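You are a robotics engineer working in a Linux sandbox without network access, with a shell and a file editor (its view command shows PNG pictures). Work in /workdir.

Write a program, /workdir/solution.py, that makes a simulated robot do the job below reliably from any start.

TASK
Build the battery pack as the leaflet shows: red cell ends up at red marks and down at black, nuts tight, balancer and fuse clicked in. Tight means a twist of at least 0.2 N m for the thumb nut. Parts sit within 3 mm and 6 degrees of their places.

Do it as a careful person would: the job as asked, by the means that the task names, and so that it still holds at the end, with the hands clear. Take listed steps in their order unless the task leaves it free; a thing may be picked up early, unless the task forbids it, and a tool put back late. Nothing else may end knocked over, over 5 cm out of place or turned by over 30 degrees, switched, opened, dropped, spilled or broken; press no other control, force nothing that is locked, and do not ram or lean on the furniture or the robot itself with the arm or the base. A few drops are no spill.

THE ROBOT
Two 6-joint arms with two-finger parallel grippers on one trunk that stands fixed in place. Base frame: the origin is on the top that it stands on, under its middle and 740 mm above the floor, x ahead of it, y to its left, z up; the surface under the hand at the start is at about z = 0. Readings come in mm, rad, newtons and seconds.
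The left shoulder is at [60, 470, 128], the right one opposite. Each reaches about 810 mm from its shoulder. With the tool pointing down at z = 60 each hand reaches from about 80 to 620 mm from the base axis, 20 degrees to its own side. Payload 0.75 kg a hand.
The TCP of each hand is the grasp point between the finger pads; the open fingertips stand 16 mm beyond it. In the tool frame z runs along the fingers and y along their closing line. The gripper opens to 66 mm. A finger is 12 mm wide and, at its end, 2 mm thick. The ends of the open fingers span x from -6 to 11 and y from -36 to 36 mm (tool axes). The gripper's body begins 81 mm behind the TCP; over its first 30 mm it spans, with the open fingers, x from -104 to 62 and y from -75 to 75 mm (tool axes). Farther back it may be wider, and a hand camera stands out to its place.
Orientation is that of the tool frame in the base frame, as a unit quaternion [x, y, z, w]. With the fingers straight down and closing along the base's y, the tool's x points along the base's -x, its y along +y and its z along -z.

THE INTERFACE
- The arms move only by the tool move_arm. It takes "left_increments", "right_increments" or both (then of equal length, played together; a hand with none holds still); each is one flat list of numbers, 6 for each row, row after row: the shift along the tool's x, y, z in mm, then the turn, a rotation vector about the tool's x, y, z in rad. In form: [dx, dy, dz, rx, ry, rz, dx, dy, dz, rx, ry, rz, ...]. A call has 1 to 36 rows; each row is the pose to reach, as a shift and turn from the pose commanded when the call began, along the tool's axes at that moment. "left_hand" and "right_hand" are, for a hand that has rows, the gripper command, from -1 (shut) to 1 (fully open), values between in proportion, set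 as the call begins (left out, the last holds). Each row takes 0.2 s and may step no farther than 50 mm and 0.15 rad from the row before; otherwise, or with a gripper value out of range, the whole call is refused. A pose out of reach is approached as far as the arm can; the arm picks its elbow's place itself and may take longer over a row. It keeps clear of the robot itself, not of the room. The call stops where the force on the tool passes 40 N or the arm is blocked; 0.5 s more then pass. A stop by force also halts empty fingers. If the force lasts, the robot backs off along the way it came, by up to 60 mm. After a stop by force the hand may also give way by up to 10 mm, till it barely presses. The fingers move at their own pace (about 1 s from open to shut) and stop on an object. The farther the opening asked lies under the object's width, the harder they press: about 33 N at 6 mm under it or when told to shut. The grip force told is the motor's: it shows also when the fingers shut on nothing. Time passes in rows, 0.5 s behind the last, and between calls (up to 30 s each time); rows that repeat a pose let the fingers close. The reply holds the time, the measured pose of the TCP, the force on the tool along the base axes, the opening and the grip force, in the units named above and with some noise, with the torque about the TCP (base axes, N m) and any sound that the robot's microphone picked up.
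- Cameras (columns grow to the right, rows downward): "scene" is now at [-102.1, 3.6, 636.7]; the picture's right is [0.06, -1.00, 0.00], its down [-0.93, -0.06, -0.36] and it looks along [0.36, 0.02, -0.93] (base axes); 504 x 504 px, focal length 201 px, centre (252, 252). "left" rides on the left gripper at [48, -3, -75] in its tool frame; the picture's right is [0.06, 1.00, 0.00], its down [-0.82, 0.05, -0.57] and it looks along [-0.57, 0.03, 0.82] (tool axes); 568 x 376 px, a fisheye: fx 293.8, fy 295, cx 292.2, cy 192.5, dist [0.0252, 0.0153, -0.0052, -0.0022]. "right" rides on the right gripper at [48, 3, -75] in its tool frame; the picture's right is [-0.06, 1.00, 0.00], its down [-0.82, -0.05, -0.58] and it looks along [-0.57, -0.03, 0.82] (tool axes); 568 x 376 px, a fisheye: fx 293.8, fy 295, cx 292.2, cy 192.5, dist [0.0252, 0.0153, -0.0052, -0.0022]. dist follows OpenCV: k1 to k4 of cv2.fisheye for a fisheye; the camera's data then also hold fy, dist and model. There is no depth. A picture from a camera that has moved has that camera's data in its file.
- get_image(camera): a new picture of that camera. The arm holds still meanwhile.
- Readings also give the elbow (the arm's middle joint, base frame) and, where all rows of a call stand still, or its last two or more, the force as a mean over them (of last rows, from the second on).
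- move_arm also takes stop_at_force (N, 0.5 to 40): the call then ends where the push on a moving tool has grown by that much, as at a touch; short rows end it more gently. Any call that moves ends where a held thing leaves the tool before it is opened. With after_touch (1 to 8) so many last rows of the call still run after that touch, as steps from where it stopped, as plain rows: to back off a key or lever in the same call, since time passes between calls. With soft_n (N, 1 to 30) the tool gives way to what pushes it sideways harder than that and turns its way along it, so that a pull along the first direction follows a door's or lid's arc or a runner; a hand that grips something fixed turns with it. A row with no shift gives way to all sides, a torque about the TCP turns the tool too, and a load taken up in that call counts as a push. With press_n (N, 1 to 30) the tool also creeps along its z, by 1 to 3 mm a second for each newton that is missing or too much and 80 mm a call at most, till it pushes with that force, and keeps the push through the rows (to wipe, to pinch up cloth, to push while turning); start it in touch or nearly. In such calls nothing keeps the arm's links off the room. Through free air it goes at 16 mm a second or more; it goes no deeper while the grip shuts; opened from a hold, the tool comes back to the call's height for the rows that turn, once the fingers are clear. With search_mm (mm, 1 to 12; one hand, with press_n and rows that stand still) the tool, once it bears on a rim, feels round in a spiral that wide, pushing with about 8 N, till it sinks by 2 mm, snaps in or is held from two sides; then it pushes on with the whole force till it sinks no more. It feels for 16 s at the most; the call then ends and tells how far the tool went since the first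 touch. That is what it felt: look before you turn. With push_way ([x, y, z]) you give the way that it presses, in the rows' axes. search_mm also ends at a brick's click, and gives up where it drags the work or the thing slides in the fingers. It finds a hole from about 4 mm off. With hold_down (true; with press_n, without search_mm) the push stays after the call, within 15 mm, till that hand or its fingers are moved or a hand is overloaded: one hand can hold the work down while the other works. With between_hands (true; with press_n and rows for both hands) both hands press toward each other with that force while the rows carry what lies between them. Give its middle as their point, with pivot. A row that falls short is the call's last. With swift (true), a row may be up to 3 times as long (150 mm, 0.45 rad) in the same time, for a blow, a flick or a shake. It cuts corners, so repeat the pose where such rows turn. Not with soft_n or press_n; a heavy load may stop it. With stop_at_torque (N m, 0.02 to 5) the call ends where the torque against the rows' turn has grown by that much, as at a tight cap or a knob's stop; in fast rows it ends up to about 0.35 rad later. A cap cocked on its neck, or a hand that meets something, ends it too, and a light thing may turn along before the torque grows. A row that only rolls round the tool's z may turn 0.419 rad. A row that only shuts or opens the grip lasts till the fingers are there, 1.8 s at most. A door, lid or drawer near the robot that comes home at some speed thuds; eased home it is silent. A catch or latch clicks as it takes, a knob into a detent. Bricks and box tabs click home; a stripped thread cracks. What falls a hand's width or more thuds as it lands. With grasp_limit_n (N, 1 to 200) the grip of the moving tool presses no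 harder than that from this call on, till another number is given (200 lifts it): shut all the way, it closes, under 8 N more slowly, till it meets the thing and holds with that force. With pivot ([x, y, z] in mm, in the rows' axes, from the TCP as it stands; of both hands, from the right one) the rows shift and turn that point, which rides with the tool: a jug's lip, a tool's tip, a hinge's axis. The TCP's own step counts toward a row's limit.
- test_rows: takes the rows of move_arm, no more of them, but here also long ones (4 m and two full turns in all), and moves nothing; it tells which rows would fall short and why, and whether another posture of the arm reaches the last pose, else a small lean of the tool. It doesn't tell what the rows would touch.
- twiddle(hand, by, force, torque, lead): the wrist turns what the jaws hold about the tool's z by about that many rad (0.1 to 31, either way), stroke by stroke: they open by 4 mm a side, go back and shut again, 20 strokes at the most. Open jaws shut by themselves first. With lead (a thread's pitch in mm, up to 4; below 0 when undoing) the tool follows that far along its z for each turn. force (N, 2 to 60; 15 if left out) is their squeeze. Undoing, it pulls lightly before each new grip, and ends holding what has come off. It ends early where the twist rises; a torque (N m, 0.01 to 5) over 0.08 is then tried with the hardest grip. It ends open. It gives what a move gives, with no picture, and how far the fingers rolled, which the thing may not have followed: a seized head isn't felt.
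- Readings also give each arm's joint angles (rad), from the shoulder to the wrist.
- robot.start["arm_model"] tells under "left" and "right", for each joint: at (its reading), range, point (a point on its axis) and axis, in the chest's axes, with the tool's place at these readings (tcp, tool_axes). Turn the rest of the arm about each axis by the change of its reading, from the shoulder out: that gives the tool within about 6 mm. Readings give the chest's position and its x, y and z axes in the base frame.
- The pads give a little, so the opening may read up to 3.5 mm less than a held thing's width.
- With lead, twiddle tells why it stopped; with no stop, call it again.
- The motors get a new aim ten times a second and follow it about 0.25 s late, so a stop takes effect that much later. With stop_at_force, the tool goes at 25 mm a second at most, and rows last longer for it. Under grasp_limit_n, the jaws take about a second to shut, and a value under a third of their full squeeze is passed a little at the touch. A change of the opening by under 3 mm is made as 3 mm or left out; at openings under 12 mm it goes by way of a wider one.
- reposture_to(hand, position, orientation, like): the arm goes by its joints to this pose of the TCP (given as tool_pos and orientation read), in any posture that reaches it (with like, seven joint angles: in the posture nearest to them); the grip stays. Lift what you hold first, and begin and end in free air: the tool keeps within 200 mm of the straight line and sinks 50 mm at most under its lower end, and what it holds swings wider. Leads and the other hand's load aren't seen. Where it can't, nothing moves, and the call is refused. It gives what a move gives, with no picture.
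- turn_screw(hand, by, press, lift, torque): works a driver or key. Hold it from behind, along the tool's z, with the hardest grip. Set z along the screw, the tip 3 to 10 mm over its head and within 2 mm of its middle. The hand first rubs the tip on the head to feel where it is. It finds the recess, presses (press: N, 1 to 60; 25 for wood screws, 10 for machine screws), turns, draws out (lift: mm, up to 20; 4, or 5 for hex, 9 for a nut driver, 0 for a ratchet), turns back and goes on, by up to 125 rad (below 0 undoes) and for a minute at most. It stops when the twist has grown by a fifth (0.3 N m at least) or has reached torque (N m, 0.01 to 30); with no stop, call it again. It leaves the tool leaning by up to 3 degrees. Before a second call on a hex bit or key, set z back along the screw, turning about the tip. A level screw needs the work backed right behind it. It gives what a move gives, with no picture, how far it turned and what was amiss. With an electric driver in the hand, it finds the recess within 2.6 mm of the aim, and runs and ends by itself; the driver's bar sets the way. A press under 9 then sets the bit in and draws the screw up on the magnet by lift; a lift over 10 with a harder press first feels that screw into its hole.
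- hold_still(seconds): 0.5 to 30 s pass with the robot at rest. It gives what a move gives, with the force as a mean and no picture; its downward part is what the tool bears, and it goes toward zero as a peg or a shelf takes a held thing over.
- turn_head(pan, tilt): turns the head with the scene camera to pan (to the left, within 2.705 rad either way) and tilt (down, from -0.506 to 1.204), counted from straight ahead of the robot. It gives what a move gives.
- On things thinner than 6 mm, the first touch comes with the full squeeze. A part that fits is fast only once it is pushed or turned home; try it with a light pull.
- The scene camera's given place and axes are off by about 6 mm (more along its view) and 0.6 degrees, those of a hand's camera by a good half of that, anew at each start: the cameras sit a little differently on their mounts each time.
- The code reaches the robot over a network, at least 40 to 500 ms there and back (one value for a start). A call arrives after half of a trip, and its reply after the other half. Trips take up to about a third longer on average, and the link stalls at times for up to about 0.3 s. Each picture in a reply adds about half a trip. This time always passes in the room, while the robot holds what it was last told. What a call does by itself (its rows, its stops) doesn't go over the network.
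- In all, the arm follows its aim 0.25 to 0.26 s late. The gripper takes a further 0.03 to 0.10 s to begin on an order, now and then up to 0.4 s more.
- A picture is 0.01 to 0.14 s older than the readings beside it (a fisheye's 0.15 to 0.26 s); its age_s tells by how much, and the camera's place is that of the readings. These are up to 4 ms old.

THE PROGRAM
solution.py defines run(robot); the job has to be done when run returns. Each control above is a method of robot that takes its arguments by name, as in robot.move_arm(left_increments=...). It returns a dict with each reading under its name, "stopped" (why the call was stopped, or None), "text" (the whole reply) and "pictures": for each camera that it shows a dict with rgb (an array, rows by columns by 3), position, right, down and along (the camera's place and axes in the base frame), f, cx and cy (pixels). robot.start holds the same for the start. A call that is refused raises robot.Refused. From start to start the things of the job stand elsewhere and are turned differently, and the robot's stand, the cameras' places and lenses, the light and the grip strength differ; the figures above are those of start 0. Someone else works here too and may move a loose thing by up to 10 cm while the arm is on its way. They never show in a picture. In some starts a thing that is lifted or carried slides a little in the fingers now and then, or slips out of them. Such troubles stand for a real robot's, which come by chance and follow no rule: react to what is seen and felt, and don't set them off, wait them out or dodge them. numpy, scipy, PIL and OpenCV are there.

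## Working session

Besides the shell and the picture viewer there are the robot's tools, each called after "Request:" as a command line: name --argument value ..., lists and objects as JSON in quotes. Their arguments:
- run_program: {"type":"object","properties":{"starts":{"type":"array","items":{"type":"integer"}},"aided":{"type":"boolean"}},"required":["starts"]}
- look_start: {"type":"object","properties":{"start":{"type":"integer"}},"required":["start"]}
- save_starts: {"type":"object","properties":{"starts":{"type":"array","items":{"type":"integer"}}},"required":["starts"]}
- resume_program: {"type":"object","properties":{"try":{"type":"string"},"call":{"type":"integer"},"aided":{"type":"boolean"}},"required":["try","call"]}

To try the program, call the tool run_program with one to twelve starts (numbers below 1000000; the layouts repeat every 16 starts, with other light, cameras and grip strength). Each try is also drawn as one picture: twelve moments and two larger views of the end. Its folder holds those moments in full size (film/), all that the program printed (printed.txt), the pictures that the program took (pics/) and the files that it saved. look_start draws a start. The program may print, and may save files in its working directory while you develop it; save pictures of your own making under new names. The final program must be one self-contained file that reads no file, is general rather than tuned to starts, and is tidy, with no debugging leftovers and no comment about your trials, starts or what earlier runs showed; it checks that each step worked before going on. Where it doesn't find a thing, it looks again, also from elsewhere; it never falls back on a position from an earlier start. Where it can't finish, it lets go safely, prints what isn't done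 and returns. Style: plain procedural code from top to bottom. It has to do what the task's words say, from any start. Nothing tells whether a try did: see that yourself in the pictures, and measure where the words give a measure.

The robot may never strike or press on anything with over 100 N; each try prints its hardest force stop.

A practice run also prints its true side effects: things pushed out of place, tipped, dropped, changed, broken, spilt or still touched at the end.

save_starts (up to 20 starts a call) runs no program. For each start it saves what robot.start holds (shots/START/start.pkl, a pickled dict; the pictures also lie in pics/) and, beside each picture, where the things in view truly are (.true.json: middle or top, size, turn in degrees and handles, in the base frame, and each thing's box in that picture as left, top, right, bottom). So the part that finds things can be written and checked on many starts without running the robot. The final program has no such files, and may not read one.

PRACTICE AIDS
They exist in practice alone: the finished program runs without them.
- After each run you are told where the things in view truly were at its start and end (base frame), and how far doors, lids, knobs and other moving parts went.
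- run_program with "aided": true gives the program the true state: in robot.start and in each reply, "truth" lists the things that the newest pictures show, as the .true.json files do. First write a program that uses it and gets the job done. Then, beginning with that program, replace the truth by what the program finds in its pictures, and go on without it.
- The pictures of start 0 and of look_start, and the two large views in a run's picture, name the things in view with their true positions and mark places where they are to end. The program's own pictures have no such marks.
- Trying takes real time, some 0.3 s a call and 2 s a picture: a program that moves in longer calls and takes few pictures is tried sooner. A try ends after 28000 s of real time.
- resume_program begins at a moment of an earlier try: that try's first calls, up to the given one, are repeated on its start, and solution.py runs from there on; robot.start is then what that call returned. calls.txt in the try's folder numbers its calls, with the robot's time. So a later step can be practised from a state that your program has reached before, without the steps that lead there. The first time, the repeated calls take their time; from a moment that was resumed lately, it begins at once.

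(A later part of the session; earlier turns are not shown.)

View /workdir/v/a.png

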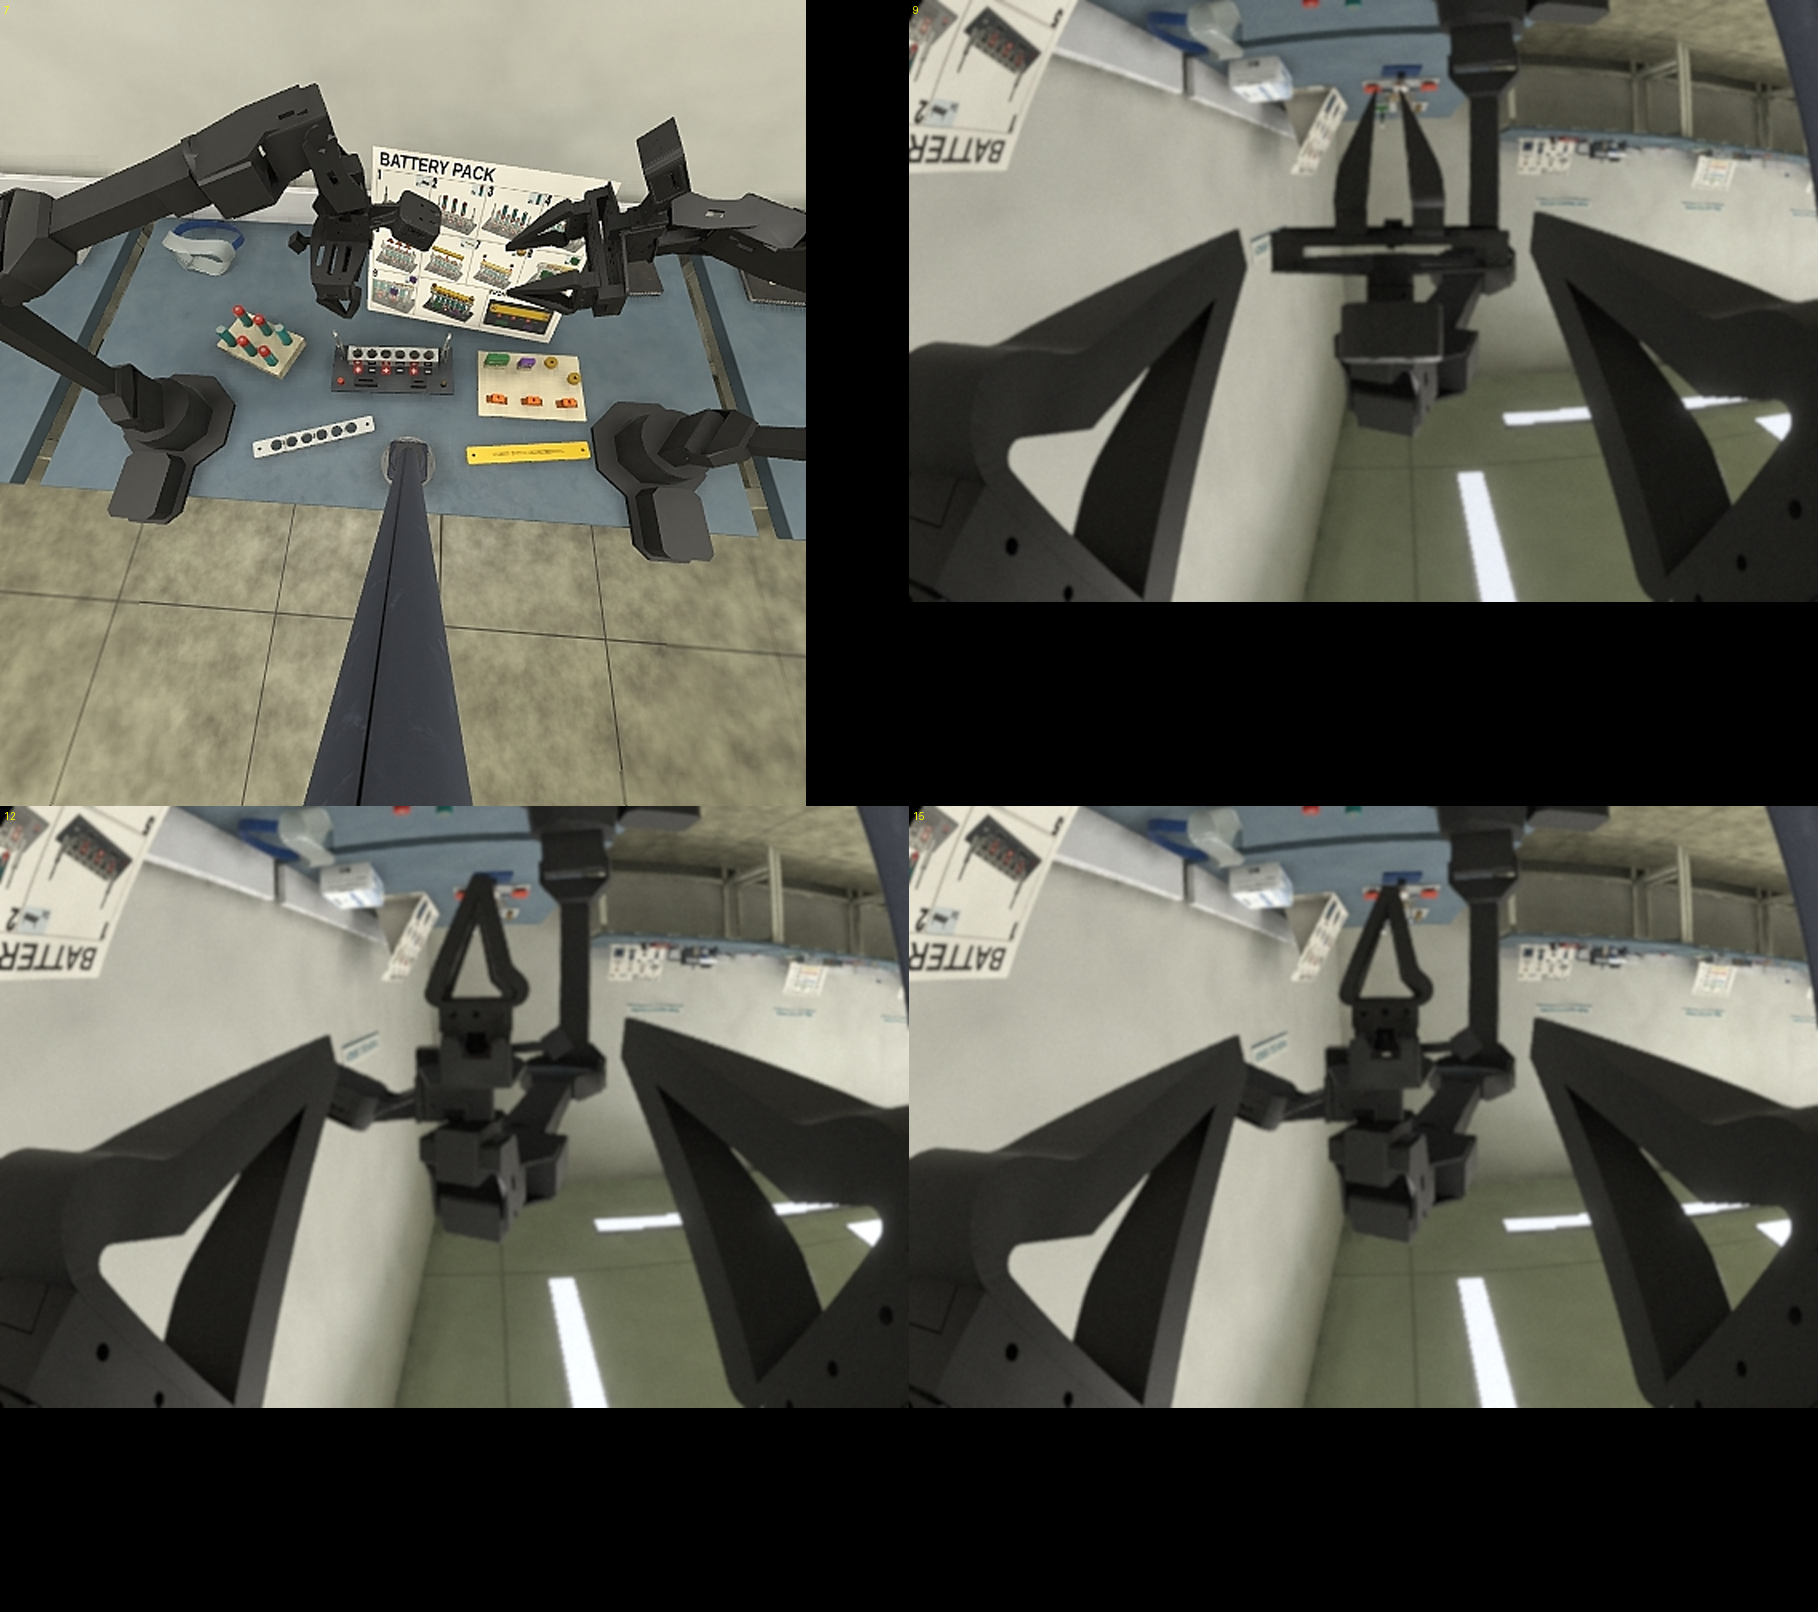

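```bash
cd /workdir && ls && wc -l src/*.py *.py && cat src/a_geometry.py src/b_parts.py
```

```text
__pycache__
an1.py
an2.py
an3.py
an4.py
an5.py
ba0.py
build.py
cal.py
cal2.py
dev.py
exp1.py
exp2.py
fing.py
fing2.py
hooks.py
kin.py
lib.py
mont.py
pics
rect.py
runs
shots
show.py
solution.py
src
start0
t1.py
v
views.py
   270 src/a_geometry.py
    71 src/b_parts.py
   330 src/c_belief.py
   145 src/d_motion.py
    14 an1.py
    16 an2.py
    19 an3.py
    13 an4.py
    10 an5.py
    23 ba0.py
     5 build.py
   103 cal.py
    51 cal2.py
    33 dev.py
    54 exp1.py
    27 exp2.py
    23 fing.py
    66 fing2.py
    48 hooks.py
    31 kin.py
    12 lib.py
    22 mont.py
    19 rect.py
    16 show.py
   895 solution.py
    23 t1.py
    16 views.py
  2355 total
from types import SimpleNamespace

import cv2
import numpy as np
from scipy.spatial.transform import Rotation

S = SimpleNamespace()
HANDS = ("left", "right")
UP = np.array([0.0, 0.0, 1.0])
DEG = np.pi / 180


# ---------------------------------------------------------------- poses (4 x 4, mm and rad)

def pose(shift=(0, 0, 0), turn=(0, 0, 0)):
    T = np.eye(4)
    T[:3, :3] = cv2.Rodrigues(np.array(turn, float))[0]
    T[:3, 3] = shift
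    return T


def flat(x, y, z, yaw=0.0):
    return pose((x, y, z), (0, 0, yaw))


def inverse(T):
    return np.linalg.inv(T)


def apply(T, points):
    return np.asarray(points, float) @ T[:3, :3].T + T[:3, 3]


def turn_of(T):
    return Rotation.from_matrix(T[:3, :3]).as_rotvec()


def yaw_of(T):
    return np.arctan2(T[1, 0], T[0, 0])


def wrap(angle, period=2 * np.pi):
    return (angle + period / 2) % period - period / 2


def unit(v):
    return v / (np.linalg.norm(v, axis=-1, keepdims=True) + 1e-12)


def shifted(T, by):
    return pose(by) @ T


def between(A, B, share):
    T = A @ pose(turn=share * turn_of(inverse(A) @ B))
    T[:3, 3] = A[:3, 3] + share * (B[:3, 3] - A[:3, 3])
    return T


def apart(A, B):
    """Shift and turn, along the base axes, that take pose A to pose B."""
    return np.r_[B[:3, 3] - A[:3, 3], turn_of(B @ inverse(A))]


def moved(T, step):
    M = pose(turn=step[3:]) @ T
    M[:3, 3] = T[:3, 3] + step[:3]
    return M


# ---------------------------------------------------------------- shapes made of boxes and rods

def box(x, y, z, colour, holes=(), bevel=0.0):
    """Spans along x, y and z; holes (x, y, radius) go through along z, and begin under their bevel."""
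    return dict(low=np.array([x[0], y[0], z[0]], float), high=np.array([x[1], y[1], z[1]], float),
                colour=colour, holes=holes, bevel=bevel)


def rod(x, y, radius, z, colour):
    return dict(rod=np.array([x, y, radius, z[0], z[1]], float), colour=colour)


def around(middle, size):
    return middle - size / 2, middle + size / 2


def line_points(a, b, spacing=1.0):
    count = max(1, int(round(np.linalg.norm(b - a) / spacing)) - 2)
    share = (np.arange(count) + 1.5) / (count + 2)
    return np.c_[a + np.outer(share, b - a), np.tile(unit(b - a), (count, 1))]


def circle_points(x, y, radius, z):
    a = np.linspace(0, 2 * np.pi, max(16, int(6.3 * radius)), endpoint=False)
    return np.c_[x + radius * np.cos(a), y + radius * np.sin(a), np.full(len(a), z), -np.sin(a), np.cos(a), 0 * a]


def shape(solids):
    """Adds points along all edges (place and direction) to a list of solids."""
    edges = []
    for s in solids:
        if "rod" in s:
            x, y, radius, z0, z1 = s["rod"]
            edges += [circle_points(x, y, radius, z) for z in ((z0, z1) if z1 - z0 > 0.5 else (z1,))]
            continue
        low, high = s["low"], s["high"]
        levels = [(a, b) if b - a > 0.5 else (b,) for a, b in zip(low, high)]
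        for i, j, k in ((0, 1, 2), (1, 2, 0), (2, 0, 1)):
            for u in levels[j] if len(levels[i]) == 2 else ():
                for v in levels[k]:
                    a, b = low.copy(), high.copy()
                    a[[j, k]] = b[[j, k]] = u, v
                    edges.append(line_points(a, b))
        edges += [circle_points(*hole, high[2] - s["bevel"]) for hole in s["holes"]]
    edges = np.vstack(edges)
    low, high = edges[:, :3].min(0) - 1, edges[:, :3].max(0) + 1
    return dict(solids=solids, edges=edges, low=low, high=high)


def cross_box(low, high, eye, rays):
    a, b = (low - eye) / rays, (high - eye) / rays
    near = np.minimum(a, b)
    return near, near.max(1), np.maximum(a, b).min(1)


def cross_tube(x, y, radius, eye, rays):
    ox, oy = eye[0] - x, eye[1] - y
    a = rays[:, 0] ** 2 + rays[:, 1] ** 2
    b = ox * rays[:, 0] + oy * rays[:, 1]
    square = b * b - a * (ox * ox + oy * oy - radius * radius)
    root = np.sqrt(np.maximum(square, 0))
    return np.where(square > 0, (-b - root) / a, np.inf), (-b + root) / a


def cast_solid(solid, eye, rays):
    """How far each ray goes before it meets the solid, and the surface's normal there."""
    normal = np.zeros_like(rays)
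    if "rod" in solid:
        x, y, radius, z0, z1 = solid["rod"]
        near, far = cross_tube(x, y, radius, eye, rays)
        a, b = (z0 - eye[2]) / rays[:, 2], (z1 - eye[2]) / rays[:, 2]
        t, far = np.maximum(near, np.minimum(a, b)), np.minimum(far, np.maximum(a, b))
        t[(t >= far) | (t < 0)] = np.inf
        side = np.isfinite(t) & (t == near)
        normal[:, 2] = -np.sign(rays[:, 2]) * ~side
        normal[side, :2] = (eye[:2] + t[side, None] * rays[side, :2] - (x, y)) / radius
        return t, normal
    near, t, far = cross_box(solid["low"], solid["high"], eye, rays)
    face = near.argmax(1)
    normal[np.arange(len(t)), face] = -np.sign(rays[np.arange(len(t)), face])
    t[(t >= far) | (t < 0)] = np.inf
    rim = t + solid["bevel"] / np.abs(rays[:, 2])
    for x, y, radius in solid["holes"]:
        enter, wall = cross_tube(x, y, radius, eye, rays)
        inside = (enter < rim) & (rim < wall) & (face == 2)
        t[inside] = np.where(wall < far, wall, np.inf)[inside]
        normal[inside] = -UP
    return t, normal


def cast(things, eye, rays):
    """Distance and shaded colour of what each ray meets among the (shape, pose) pairs or on the table."""
    depth = np.where(rays[:, 2] < 0, -(eye[2] + 2) / np.minimum(rays[:, 2], -1e-6), 1e6)
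    colour = np.tile(np.array(TABLE, float), (len(rays), 1))
    for form, T in things:
        own_eye, own_rays = apply(inverse(T), eye), rays @ T[:3, :3] + 1e-9
        _, near, far = cross_box(form["low"], form["high"], own_eye, own_rays)
        some = np.flatnonzero((near < far) & (near < depth) & (far > 0))
        for solid in form["solids"] if len(some) else ():
            t, normal = cast_solid(solid, own_eye, own_rays[some])
            nearer = t < depth[some]
            if nearer.any():
                rise = normal[nearer] @ T[2, :3]
                depth[some[nearer]] = t[nearer]
                colour[some[nearer]] = np.outer(0.64 + np.where(rise > 0, 0.36, 0.16) * rise, solid["colour"])
    return depth, colour


# ---------------------------------------------------------------- cameras

def to_pixels(lens, points):
    """Pixels of points that are given in the camera's frame."""
    off = np.hypot(points[..., 0], points[..., 1]) + 1e-9
    if "dist" in lens:
        a = np.minimum(np.arctan2(off, points[..., 2]), 1.5)
        scale = a * np.polyval(np.r_[lens["dist"][::-1], 1], a * a) / off
    else:
        scale = 1 / np.maximum(points[..., 2], 1.0)
    return np.stack([lens["f"] * scale * points[..., 0] + lens["cx"] - 0.5,
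                     lens.get("fy", lens["f"]) * scale * points[..., 1] + lens["cy"] - 0.5], -1)


def to_rays(lens, pixels):
    """Unit rays, in the camera's frame, through pixels."""
    xy = (np.asarray(pixels, float) + 0.5 - (lens["cx"], lens["cy"])) / (lens["f"], lens.get("fy", lens["f"]))
    if "dist" not in lens:
        return unit(np.c_[xy, np.ones(len(xy))])
    a = off = np.linalg.norm(xy, axis=1) + 1e-9
    for _ in range(5):
        a = off / np.polyval(np.r_[lens["dist"][::-1], 1], a * a)
    return np.c_[xy * (np.sin(a) / off)[:, None], np.cos(a)]


def pick_up(image, pixels):
    """The image's values at pixels (an array of rows by columns by 2)."""
    return cv2.remap(image, pixels.astype(np.float32), None, cv2.INTER_LINEAR, borderMode=cv2.BORDER_REPLICATE)


def is_free(view, pixels):
    """Which pixels lie in the picture and off the fingers."""
    return cv2.remap(view["free"], pixels.reshape(-1, 1, 2).astype(np.float32), None, cv2.INTER_NEAREST).ravel() > 0


def visible_edges(view, eye_pose, form, T, things, most=500):
    """Points on the edges of a thing that the camera should see, with the step in colour across each."""
    eye = eye_pose[:3, 3]
    own_eye = apply(inverse(T), eye)
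    edges = [form["edges"]]
    for x, y, radius, z0, z1 in [s["rod"] for s in form["solids"] if "rod" in s]:
        toward = own_eye[:2] - (x, y)
        if z1 - z0 > 2 and np.linalg.norm(toward) > 1.2 * radius:
            for a in np.arctan2(toward[1], toward[0]) + np.array([-1, 1]) * np.arccos(radius / np.linalg.norm(toward)):
                foot = np.array([x + radius * np.cos(a), y + radius * np.sin(a), z0])
                edges.append(line_points(foot, foot + (z1 - z0) * UP))
    edges = np.vstack(edges)
    points = apply(T, edges[:, :3])
    reach = np.linalg.norm(points - eye, axis=1)
    across = np.cross(unit(points - eye), edges[:, 3:] @ T[:3, :3].T)
    length = np.linalg.norm(across, axis=1) * view["f"] / reach
    length *= is_free(view, to_pixels(view, apply(inverse(eye_pose), points)))
    keep = np.diff(np.floor(np.cumsum(length) / max(1.5, length.sum() / (3 * most))), prepend=0) > 0
    edges, points, reach, across = edges[keep], points[keep], reach[keep], unit(across[keep])
    if not len(edges):
        return edges, np.zeros((0, 3))
    seen = [cast(things, eye, unit(points + across * (side * reach / view["f"])[:, None] - eye))
            for side in (-1.2, 1.2, -0.1, 0.1)]
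    step = seen[1][1] - seen[0][1]
    keep = np.abs(np.minimum(seen[2][0], seen[3][0]) - reach) < 3 + reach / view["f"]
    size = (step ** 2).sum(1)
    keep &= (size > 30 ** 2) & (((seen[3][1] - seen[2][1]) * step).sum(1) > 0.5 * size)
    return edges[keep], step[keep]


def edge_pixels(view, relative, edges):
    """For edge points of a thing at a pose relative to the camera: their pixels, the edges' normals in the
    picture, and how the pixels move with a small shift and turn of the thing along its own axes."""
    points = apply(relative, edges[:, :3])
    pixels = to_pixels(view, points)
    slope = (to_pixels(view, points[:, None] + 0.01 * relative[:3, :3].T) - pixels[:, None]).transpose(0, 2, 1) / 0.01
    along = unit(np.einsum("nij,nj->ni", slope, edges[:, 3:]))
    return pixels, np.c_[-along[:, 1], along[:, 0]], np.concatenate([slope, np.cross(edges[:, None, :3], slope)], 2)


def nearest_edges(view, pixels, normals, steps, span):
    """For each point, how far along its normal the picture has an edge with the expected step in colour,
    and how clear that edge is (0 to 1)."""
    offsets = np.arange(-span - 1.5, span + 1.51, 0.5)
    profile = pick_up(view["image"], pixels[:, None] + normals[:, None] * offsets[None, :, None])
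    change = profile[:, 4:] - profile[:, :-4]
    offsets = offsets[2:-2]
    size = np.linalg.norm(steps, axis=1)
    strength = np.einsum("nsc,nc->ns", change, steps / size[:, None])
    likeness = np.clip(strength / (np.linalg.norm(change, axis=2) + 1), 0, 1)
    clear = np.clip(strength / (6 + 0.22 * size[:, None]), 0, 1) * np.clip((likeness - 0.4) / 0.4, 0, 1)
    peak = (strength[:, 1:-1] >= strength[:, :-2]) & (strength[:, 1:-1] > strength[:, 2:])
    merit = peak * clear[:, 1:-1] * np.sqrt(np.abs(strength[:, 1:-1])) / (1 + 2 * (offsets[1:-1] / span) ** 2)
    n, best = np.arange(len(pixels)), merit.argmax(1) + 1
    a, b, c = strength[n, best - 1], strength[n, best], strength[n, best + 1]
    fraction = np.clip((a - c) / np.minimum(2 * (a - 2 * b + c), -1e-6), -0.5, 0.5)
    return offsets[best] + 0.5 * fraction, clear[n, best] * (merit[n, best - 1] > 0)


# ---------------------------------------------------------------- the parts (origin: middle of the underside)

TABLE, WOOD, PLATE, SOCKET = (115, 135, 145), (230, 220, 180), (95, 95, 97), (74, 74, 74)
WHITE, INK, BLACK, DARK = (218, 218, 210), (235, 235, 225), (55, 55, 55), (25, 22, 20)
RED, TEAL, CAP, COPPER = (220, 55, 50), (60, 175, 165), (190, 190, 185), (175, 100, 55)
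STEEL, THREAD, BRASS = (135, 140, 140), (300, 300, 295), (185, 145, 40)
ORANGE, YELLOW, GREEN, PURPLE = (225, 120, 50), (235, 195, 50), (55, 145, 70), (120, 65, 160)

ROW, SOCKET_ROW = 22.3, -35.7
HOLES, PEGS, STUDS = (75, 45, 15, -15, -45, -75), (60, 0, -60), (108, -108)
TRAY_HOLES = [(x, y) for x in (-28, 28) for y in (-52, 0, 52)]
HOLDERS = {"balancer": (40, 75), "fuse": (40, 12)}
OVER = pose(turn=(np.pi, 0, 0))


def slab(width, length, z, colour, at=(0, 0), **more):
    return box(around(at[0], width), around(at[1], length), z, colour, **more)


def base_solids():
    face = ROW - 16.1
    solids = [slab(110, 259.6, (0, 8), PLATE),
              slab(32.2, 190, (8, 32), WHITE, (ROW, 0), holes=[(ROW, y, 11.15) for y in HOLES], bevel=1.9)]
    for i, y in enumerate(HOLES):
        colour = BLACK if i % 2 else RED
        solids += [rod(ROW, y, 6.1, (8, 8.3), COPPER), slab(18, 18, (8, 8.1), colour, (-4.7, y)),
                   box((face - 0.1, face), around(y, 18), around(21, 18), colour)]
        for across, along in ((3.4, 11.7), (11.7, 3.4))[:2 - i % 2]:
            solids += [slab(across, along, (8, 8.2), INK, (-4.7, y)),
                       box((face - 0.2, face), around(y, along), around(21, across), INK)]
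    for y, length, slot in ((55, 48, (4.9, 30.6)), (-55, 33, (3.7, 20.6))):
        solids += [slab(18.3, length, (8, 22), SOCKET, (SOCKET_ROW, y)), slab(*slot, (22, 22.1), DARK, (SOCKET_ROW, y))]
    for y, colour in zip(STUDS, (RED, BLACK)):
        solids += [rod(SOCKET_ROW, y, 6, (8, 19.3), colour), rod(ROW, y, 6.5, (8, 68), STEEL),
                   rod(ROW, y, 6.5, (68, 68.1), WHITE), rod(ROW, y, 2.85, (68, 100), STEEL),
                   rod(ROW, y, 2.85, (100, 116), THREAD)]
    return solids


STUD_HOLES = [(0, y, 3.35) for y in STUDS]
FORMS = {kind: shape(solids) for kind, solids in {
    "base": base_solids(),
    "cell tray": [slab(100, 160, (0, 24), WOOD, holes=[(x, y, 12.3) for x, y in TRAY_HOLES])],
    "parts tray": [slab(149.5, 219.5, (0, 8), WOOD), slab(16.5, 44, (8, 21), WOOD, HOLDERS["balancer"]),
                   slab(16.5, 29, (8, 21), WOOD, HOLDERS["fuse"])],
    "cell": [rod(0, 0, 10.5, (0, 57.7), TEAL), rod(0, 0, 10.5, (57.7, 68.5), RED), rod(0, 0, 4.1, (68.5, 70), CAP),
             rod(0, 0, 8.5, (-0.1, 0), CAP)],
    "frame": [slab(32.3, 240.4, (0, 10), WHITE, holes=STUD_HOLES + [(0, y, 11.29) for y in HOLES])]
    + [slab(8.1, 4, (10, 24), WHITE, (0, y)) for y in PEGS],
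    "link": [slab(16, 44, (0, 2.3), ORANGE), slab(16, 24, (2.3, 14), ORANGE), slab(8.75, 4.8, (14, 14.1), DARK)],
    "bar": [slab(32.2, 240, (0, 10), YELLOW, holes=STUD_HOLES)],
    "nut": [rod(0, 0, 12.9, (0, 14), BRASS), rod(0, 0, 3.15, (14, 14.1), DARK)],
    "balancer": [slab(14, 44, (12, 39), GREEN), slab(4, 30, (0, 12), CAP)],
    "fuse": [slab(12, 29, (12, 31), PURPLE), slab(3, 20, (0, 12), CAP)],
}.items()}

CELLS, LINKS, NUTS = ([f"{kind} {i + 1}" for i in range(count)] for kind, count in (("cell", 6), ("link", 3), ("nut", 2)))
THINGS = ["base", "cell tray", "parts tray", "frame", "bar", "balancer", "fuse"] + CELLS + LINKS + NUTS

# The outline of a finger as its hand's camera sees it: x, y outward from the pad, z (tool axes).
FINGER = np.array([[12.2, 13.5, -9], [7.2, 2.4, 16.3], [7.2, 0.2, 16.3], [-2.7, 0.2, 16.4], [-27.3, 7.1, -51]])


def kind_of(name):
    return name.rstrip(" 123456")


def form_of(name):
    return FORMS[kind_of(name)]
```

```bash
cd /workdir && cat src/c_belief.py
```

```text
# ---------------------------------------------------------------- where everything is, and how surely
# One Kalman filter holds the pose of each camera and thing on what carries it, and each hand's offset from its reading.

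NODES = list(HANDS) + ["left camera", "right camera", "scene camera"] + THINGS
NOWHERE = pose((0, 0, -5000))


def block(name):
    return slice(6 * NODES.index(name), 6 * NODES.index(name) + 6)


def doubt(side, height, tilt, yaw):
    """A covariance from deviations in mm and degrees."""
    return np.diag(np.array([side, side, height, tilt * DEG, tilt * DEG, yaw * DEG]) ** 2)


def place(name):
    if name is None:
        return np.eye(4)
    if name in HANDS:
        return moved(S.read[name], apart(np.eye(4), S.pose[name]))
    return place(S.carrier[name]) @ S.pose[name]


def relative(viewer, name):
    return inverse(place(viewer)) @ place(name)


def known():
    return [name for name in THINGS if place(name)[2, 3] > NOWHERE[2, 3] / 2]


def family(name):
    """A thing and all that it carries."""
    return [name] + [member for child in THINGS if S.carrier[child] == name for member in family(child)]


def put(name, T, carrier, spread):
    """Begins anew with a thing at a pose on its carrier."""
    S.pose[name], S.carrier[name] = T, carrier
    S.cov[block(name)] = S.cov[:, block(name)] = 0
    loosen(name, spread)


def loosen(name, spread):
    S.cov[block(name), block(name)] += spread


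def lever(name, T):
    """How a pose that rides with the named thing moves, along its own axes, with a step of the whole state."""
    A = np.zeros((6, len(S.cov)))
    while name:
        axes = T[:3, :3].T @ place(S.carrier[name])[:3, :3]
        arm = (T[:3, 3] - place(name)[:3, 3]) @ T[:3, :3]
        A[:, block(name)] = np.block([[axes, np.cross(axes.T, arm).T], [np.zeros((3, 3)), axes]])
        name = S.carrier[name]
    return A


def link(viewer, name):
    return lever(name, place(name)) - lever(viewer, place(name))


def carry(name, carrier):
    """Lets a thing ride on another carrier from now on."""
    T, change = relative(carrier, name), np.eye(len(S.cov))
    change[block(name)] = np.kron(np.eye(2), T[:3, :3]) @ link(carrier, name)
    S.pose[name], S.carrier[name], S.cov = T, carrier, change @ S.cov @ change.T


def gain_of(viewer, name):
    A = link(viewer, name)
    spread = A @ S.cov @ A.T + 1e-12 * np.eye(6)
    return S.cov @ A.T @ inverse(spread), spread


def follow(viewer, name, gain, goal):
    """Moves the state by the likeliest way till the thing stands at that pose to the viewer."""
    for _ in range(3):
        step = gain @ apart(np.eye(4), inverse(relative(viewer, name)) @ goal)
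        S.pose = {node: moved(T, step[block(node)]) for node, T in S.pose.items()}


def sharpen(gain, spread, information):
    S.cov = S.cov - gain @ (spread - inverse(inverse(spread) + information)) @ gain.T
    S.cov = (S.cov + S.cov.T) / 2


def drift(hand):
    """A hand's true offset changes as the arm moves."""
    step = apart(S.judged[hand], S.read[hand])
    way, turn = np.linalg.norm(step[:3]), np.linalg.norm(step[3:])
    shift, tilt = min(0.1 + 0.015 * way + 4 * turn, 4), min(0.04 + 0.004 * way + 1.5 * turn, 2.5)
    loosen(hand, doubt(shift, shift, tilt, tilt))
    S.judged[hand] = S.read[hand]


# ---------------------------------------------------------------- seeing

def camera_pose(picture):
    T = pose(picture["position"])
    T[:3, :3] = Rotation.from_matrix(np.transpose([picture["right"], picture["down"], picture["along"]])).as_matrix()
    return T


def tints(rgb):
    """Brightness and two damped differences of colour."""
    mixed = np.float32(rgb) @ np.float32([[1 / 6, 1, 0.5], [1 / 6, -1, 0.5], [1 / 6, 0, -1]])
    mixed[..., 1:] = 90 * np.tanh(mixed[..., 1:] / 90)
    return mixed


def finger_outline(side, gap):
    return (FINGER + (0, gap / 2, 0)) * (1, side, 1)


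def make_view(source, picture):
    view = {key: picture[key] for key in ("f", "fy", "cx", "cy", "dist") if key in picture}
    rgb = np.float32(picture["rgb"])
    view.update(camera=source + " camera", image=cv2.GaussianBlur(rgb, (0, 0), 0.6),
                tints=tints(cv2.GaussianBlur(rgb, (0, 0), 1.2)))
    hidden = np.ones(rgb.shape[:2], np.uint8)
    hidden[1:-1, 1:-1] = 0
    if source in HANDS:
        S.read[source] = camera_pose(picture) @ inverse(S.mount[source])
        for side in (1, -1):
            corners = finger_outline(side, S.gap[source])
            corners[0] += 0.6 * (corners[0] - corners[1])
            corners[4] += 0.3 * (corners[4] - corners[3])
            pixels = to_pixels(view, apply(inverse(S.pose[view["camera"]]), corners))
            cv2.fillPoly(hidden, [np.int32(np.r_[pixels, [[side * 2000, 2000], [side * 2000, pixels[0, 1]]]])], 1)
    for hand in HANDS:
        drift(hand)
    view["free"] = 1 - cv2.dilate(hidden, np.ones((5, 5), np.uint8))
    return view


def take_view(source):
    return make_view(source, S.robot.get_image(camera=source)["pictures"][source])


def scenery(names=None):
    return [(form_of(name), place(name)) for name in names or known()]


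def patch(view, name, shown, count=300):
    """Points on and round a thing (in its own frame), and the tints that the camera should see there."""
    form, eye = form_of(name), place(view["camera"])[:3, 3]
    margin = np.clip(0.2 * min((form["high"] - form["low"])[:2]), 4, 10)
    edges = np.vstack([apply(T, member["edges"][:, :3]) for member, T in scenery(family(name))])
    points = S.random.choice(edges, count) + S.random.normal(0, margin, (count, 3))
    rays, reach = unit(points - eye), np.linalg.norm(points - eye, axis=1)
    depth, colour = cast(scenery(shown), eye, rays)
    points = eye + rays * np.where(abs(depth - reach) < 30, depth, reach)[:, None]
    return apply(inverse(place(name)), points), tints(colour)


def likeness(view, points, expected):
    """For each set of points (camera frame), how well the picture's tints there go with the expected ones."""
    pixels = to_pixels(view, np.float32(points))
    weight = np.float32(pick_up(view["free"], pixels))[..., None]
    total = weight.sum(1, keepdims=True) + 1e-6
    seen = pick_up(view["tints"], pixels)
    seen, expected = ((t - (t * weight).sum(1, keepdims=True) / total) * weight for t in (seen, expected))
    a, b, both = ((t * u).sum((1, 2)) for t, u in ((seen, seen), (expected, expected), (seen, expected)))
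    return both / np.sqrt((a + 0.15 * b) * b + 1) * np.minimum(1, total[:, 0, 0] / 60)


def rough_step(expected, spread, rate):
    """The step from an expected pose, within its spread, that a rating of poses likes best."""
    middle, width, root = np.zeros(6), 1.3 * np.eye(6), np.linalg.cholesky(spread)
    for count in (1500, 400, 300, 300):
        draws = middle + S.random.normal(size=(count, 6)) @ width.T
        steps = draws @ root.T
        turns = expected[:3, :3] @ Rotation.from_rotvec(steps[:, 3:]).as_matrix()
        score = rate(turns, apply(expected, steps[:, :3])) - 0.004 * (draws ** 2).sum(1)
        best = draws[np.argsort(-score)[:20]]
        middle = best[0]
        width = np.linalg.cholesky(0.6 * (best - middle).T @ (best - middle) / len(best) + 1e-5 * np.eye(6))
    return root @ middle


def matching_step(view, name, spread):
    points, colours = patch(view, name, known())
    return rough_step(relative(view["camera"], name), spread, lambda turns, shifts: likeness(
        view, points @ turns.transpose(0, 2, 1) + shifts[:, None], colours))


def fine_step(view, expected, spread, step, span, edges, colour_steps):
    """Draws edge points to the picture's edges: the better step, its information and the share of points that fit."""
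    pixels, normals, slopes = edge_pixels(view, expected @ pose(step[:3], step[3:]), edges)
    off, clear = nearest_edges(view, pixels, normals, colour_steps, span)
    H = np.einsum("ni,nij->nj", normals, slopes)
    off = off + H @ step
    for _ in range(5):
        weight = clear / (1 + ((off - H @ step) / (0.2 + span / 4)) ** 2) ** 2 * 4 / (1 + len(off) / 150)
        information = (H.T * weight) @ H
        step = np.linalg.solve(information + inverse(spread), (H.T * weight) @ off)
    return step, information, np.mean((clear > 0.4) & (abs(off - H @ step) < 1))


def fit(view, name, search=True):
    """Fits a thing to a picture. Returns the share of its edges that fit (None if it can't be in sight),
    and leaves the state moved; what is needed to take the fit in is returned with it."""
    camera, form = view["camera"], form_of(name)
    expected, step = relative(camera, name), np.zeros(6)
    gain, spread = gain_of(camera, name)
    pixels, _, slopes = edge_pixels(view, expected, form["edges"][::7])
    slopes = slopes[is_free(view, pixels)]
    if len(slopes) < 4:
        return None, None
    blur = np.sqrt(np.einsum("nai,ij,naj->n", slopes, spread, slopes).mean())
    if search and blur > 2.5:
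        step = matching_step(view, name, spread)
    for spans in ((6, 4, 3), (3, 2, 2)) if blur > 1.2 else ((3, 2, 2),):
        follow(camera, name, gain, expected @ pose(step[:3], step[3:]))
        edges, colour_steps = visible_edges(view, place(camera), form, place(name), scenery())
        if len(edges) < 15:
            return None, None
        for span in spans:
            step, information, share = fine_step(view, expected, spread, step, span, edges, colour_steps)
    follow(camera, name, gain, expected @ pose(step[:3], step[3:]))
    return share, (gain, spread, information)


def see(view, name, search=True, least=0.55):
    """Takes in where a picture shows a thing. True if it does show it, None if it can't be in sight."""
    before = dict(S.pose)
    share, update = fit(view, name, search)
    if share is not None and share >= least:
        sharpen(*update)
        return True
    S.pose = before
    return None if share is None else False


def calibrate(hand, picture):
    """Finds the camera's true place on its hand from the outline of the fingers."""
    camera = hand + " camera"
    view = make_view(hand, picture)
    edges = np.vstack([line_points(*finger_outline(side, S.gap[hand])[[i, i + 1]]) * (1, 1, 1, side, side, side)
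                       for side in (1, -1) for i in (0, 2, 3)])
    expected = relative(camera, hand)
    gain, spread = gain_of(camera, hand)
    normals = edge_pixels(view, expected, edges)[1]

    def dark_inside(turns, shifts):
        pixels = to_pixels(view, edges[:, :3] @ turns.transpose(0, 2, 1) + shifts[:, None])
        inner, outer = (pick_up(view["image"], pixels + k * normals).mean(2) + 5 for k in (-3, 3))
        return np.clip(np.log(outer / inner), -0.5, 0.5).mean(1) * 2

    step = rough_step(expected, spread, dark_inside)
    for span in (6, 4, 3, 2, 2):
        step, information, share = fine_step(view, expected, spread, step, span, edges,
                                             np.tile((60.0, 70.0, 75.0), (len(edges), 1)))
    if share > 0.7:
        follow(camera, hand, gain, expected @ pose(step[:3], step[3:]))
        sharpen(gain, spread, information)
    return share > 0.7


def grid(middle, half_x, half_y, spacing):
    x, y = np.meshgrid(np.arange(-half_x, half_x + 1, spacing), np.arange(-half_y, half_y + 1, spacing))
    return apply(middle, np.c_[x.ravel(), y.ravel(), np.zeros(x.size)])


def covers(name, points, margin=0.0):
    """Which points lie over or under a thing's outline."""
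    form, own = form_of(name), apply(inverse(place(name)), points)
    return ((own > form["low"] - margin) & (own < form["high"] + margin))[..., :2].all(-1)


def find(view, name, rests, spots, carrier=None, tries=5, least=0.6):
    """Looks for a thing in each of some resting poses at each of some spots that nothing else is known to take up."""
    poses, old_carrier, cov = dict(S.pose), S.carrier[name], S.cov.copy()
    to_camera, to_carrier = inverse(place(view["camera"])), inverse(place(carrier))
    for other in known():
        if other not in family(name) + [carrier] and S.carrier[other] not in HANDS:
            spots = spots[~covers(other, spots)]
    spots = spots[is_free(view, to_pixels(view, apply(to_camera, spots)))]
    scores = np.zeros((len(rests), len(spots)))
    tiles = np.unique(np.round(spots[:, :2] / (0.5 * place(view["camera"])[2, 3])) @ (1, 1000), return_inverse=True)[1]
    for tile in np.unique(tiles):
        for i, rest in enumerate(rests):
            put(name, to_carrier @ shifted(rest, spots[tiles == tile].mean(0)), carrier, 0)
            points, colours = patch(view, name, family(name) + [carrier] * bool(carrier), 200)
            scores[i, tiles == tile] = likeness(view, apply(to_camera, apply(rest, points) + spots[tiles == tile, None]), colours)
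    best, spread = (least, None), doubt(40, 0.5, 0.2, 30)
    for _ in range(tries):
        if not scores.size or scores.max() < 0.15 or best[0] > 0.85:
            break
        i, k = np.unravel_index(scores.argmax(), scores.shape)
        alike = [np.linalg.norm(turn_of(inverse(rest) @ rests[i])) < 0.4 for rest in rests]
        scores[np.ix_(alike, np.linalg.norm(spots - spots[k], axis=1) < 22)] = 0
        put(name, to_carrier @ shifted(rests[i], spots[k]), carrier, spread)
        axes, slack = np.kron(np.eye(2), rests[i][:3, :3]), 2 + max(form_of(name)["high"] - form_of(name)["low"]) / 12
        step = matching_step(view, name, axes.T @ doubt(slack, 0.1, 0.1, 6) @ axes)
        T = S.pose[name] = S.pose[name] @ pose(step[:3], step[3:])
        best = max(best, (fit(view, name, search=False)[0] or 0, T), key=lambda pair: pair[0])
        S.pose = dict(poses)
    if best[1] is None:
        S.pose, S.carrier[name], S.cov = poses, old_carrier, cov
        return False
    put(name, best[1], carrier, spread)
    return see(view, name, search=False, least=0)


def middle_of(name):
    return apply(place(name), (form_of(name)["low"] + form_of(name)["high"]) / 2)


def begin(robot):
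    """Sets up the state from the first readings."""
    S.robot, S.random = robot, np.random.default_rng(0)
    S.pose, S.carrier, S.cov = {}, {}, np.zeros((6 * len(NODES), 6 * len(NODES)))
    S.read, S.gap, S.joints, S.mount, S.arm, S.slack = {}, {}, {}, {}, {}, {}
    note(robot.start)
    S.judged = dict(S.read)
    chest = pose(robot.start["chest position"])
    chest[:3, :3] = np.transpose(robot.start["chest axes"])
    for hand in HANDS:
        S.arm[hand], S.slack[hand] = arm_from(robot.start["arm_model"][hand], chest), np.zeros(6)
        S.mount[hand] = inverse(S.arm[hand].tool) @ camera_pose(robot.start["pictures"][hand])
        put(hand, np.eye(4), None, doubt(5, 5, 2.5, 2.5))
        put(hand + " camera", S.mount[hand], hand, doubt(3.5, 3.5, 0.35, 0.35))
    for name in THINGS:
        put(name, NOWHERE, None, 0)
    put("scene camera", camera_pose(robot.start["pictures"]["scene"]), None, doubt(5, 7, 0.5, 0.5))
```

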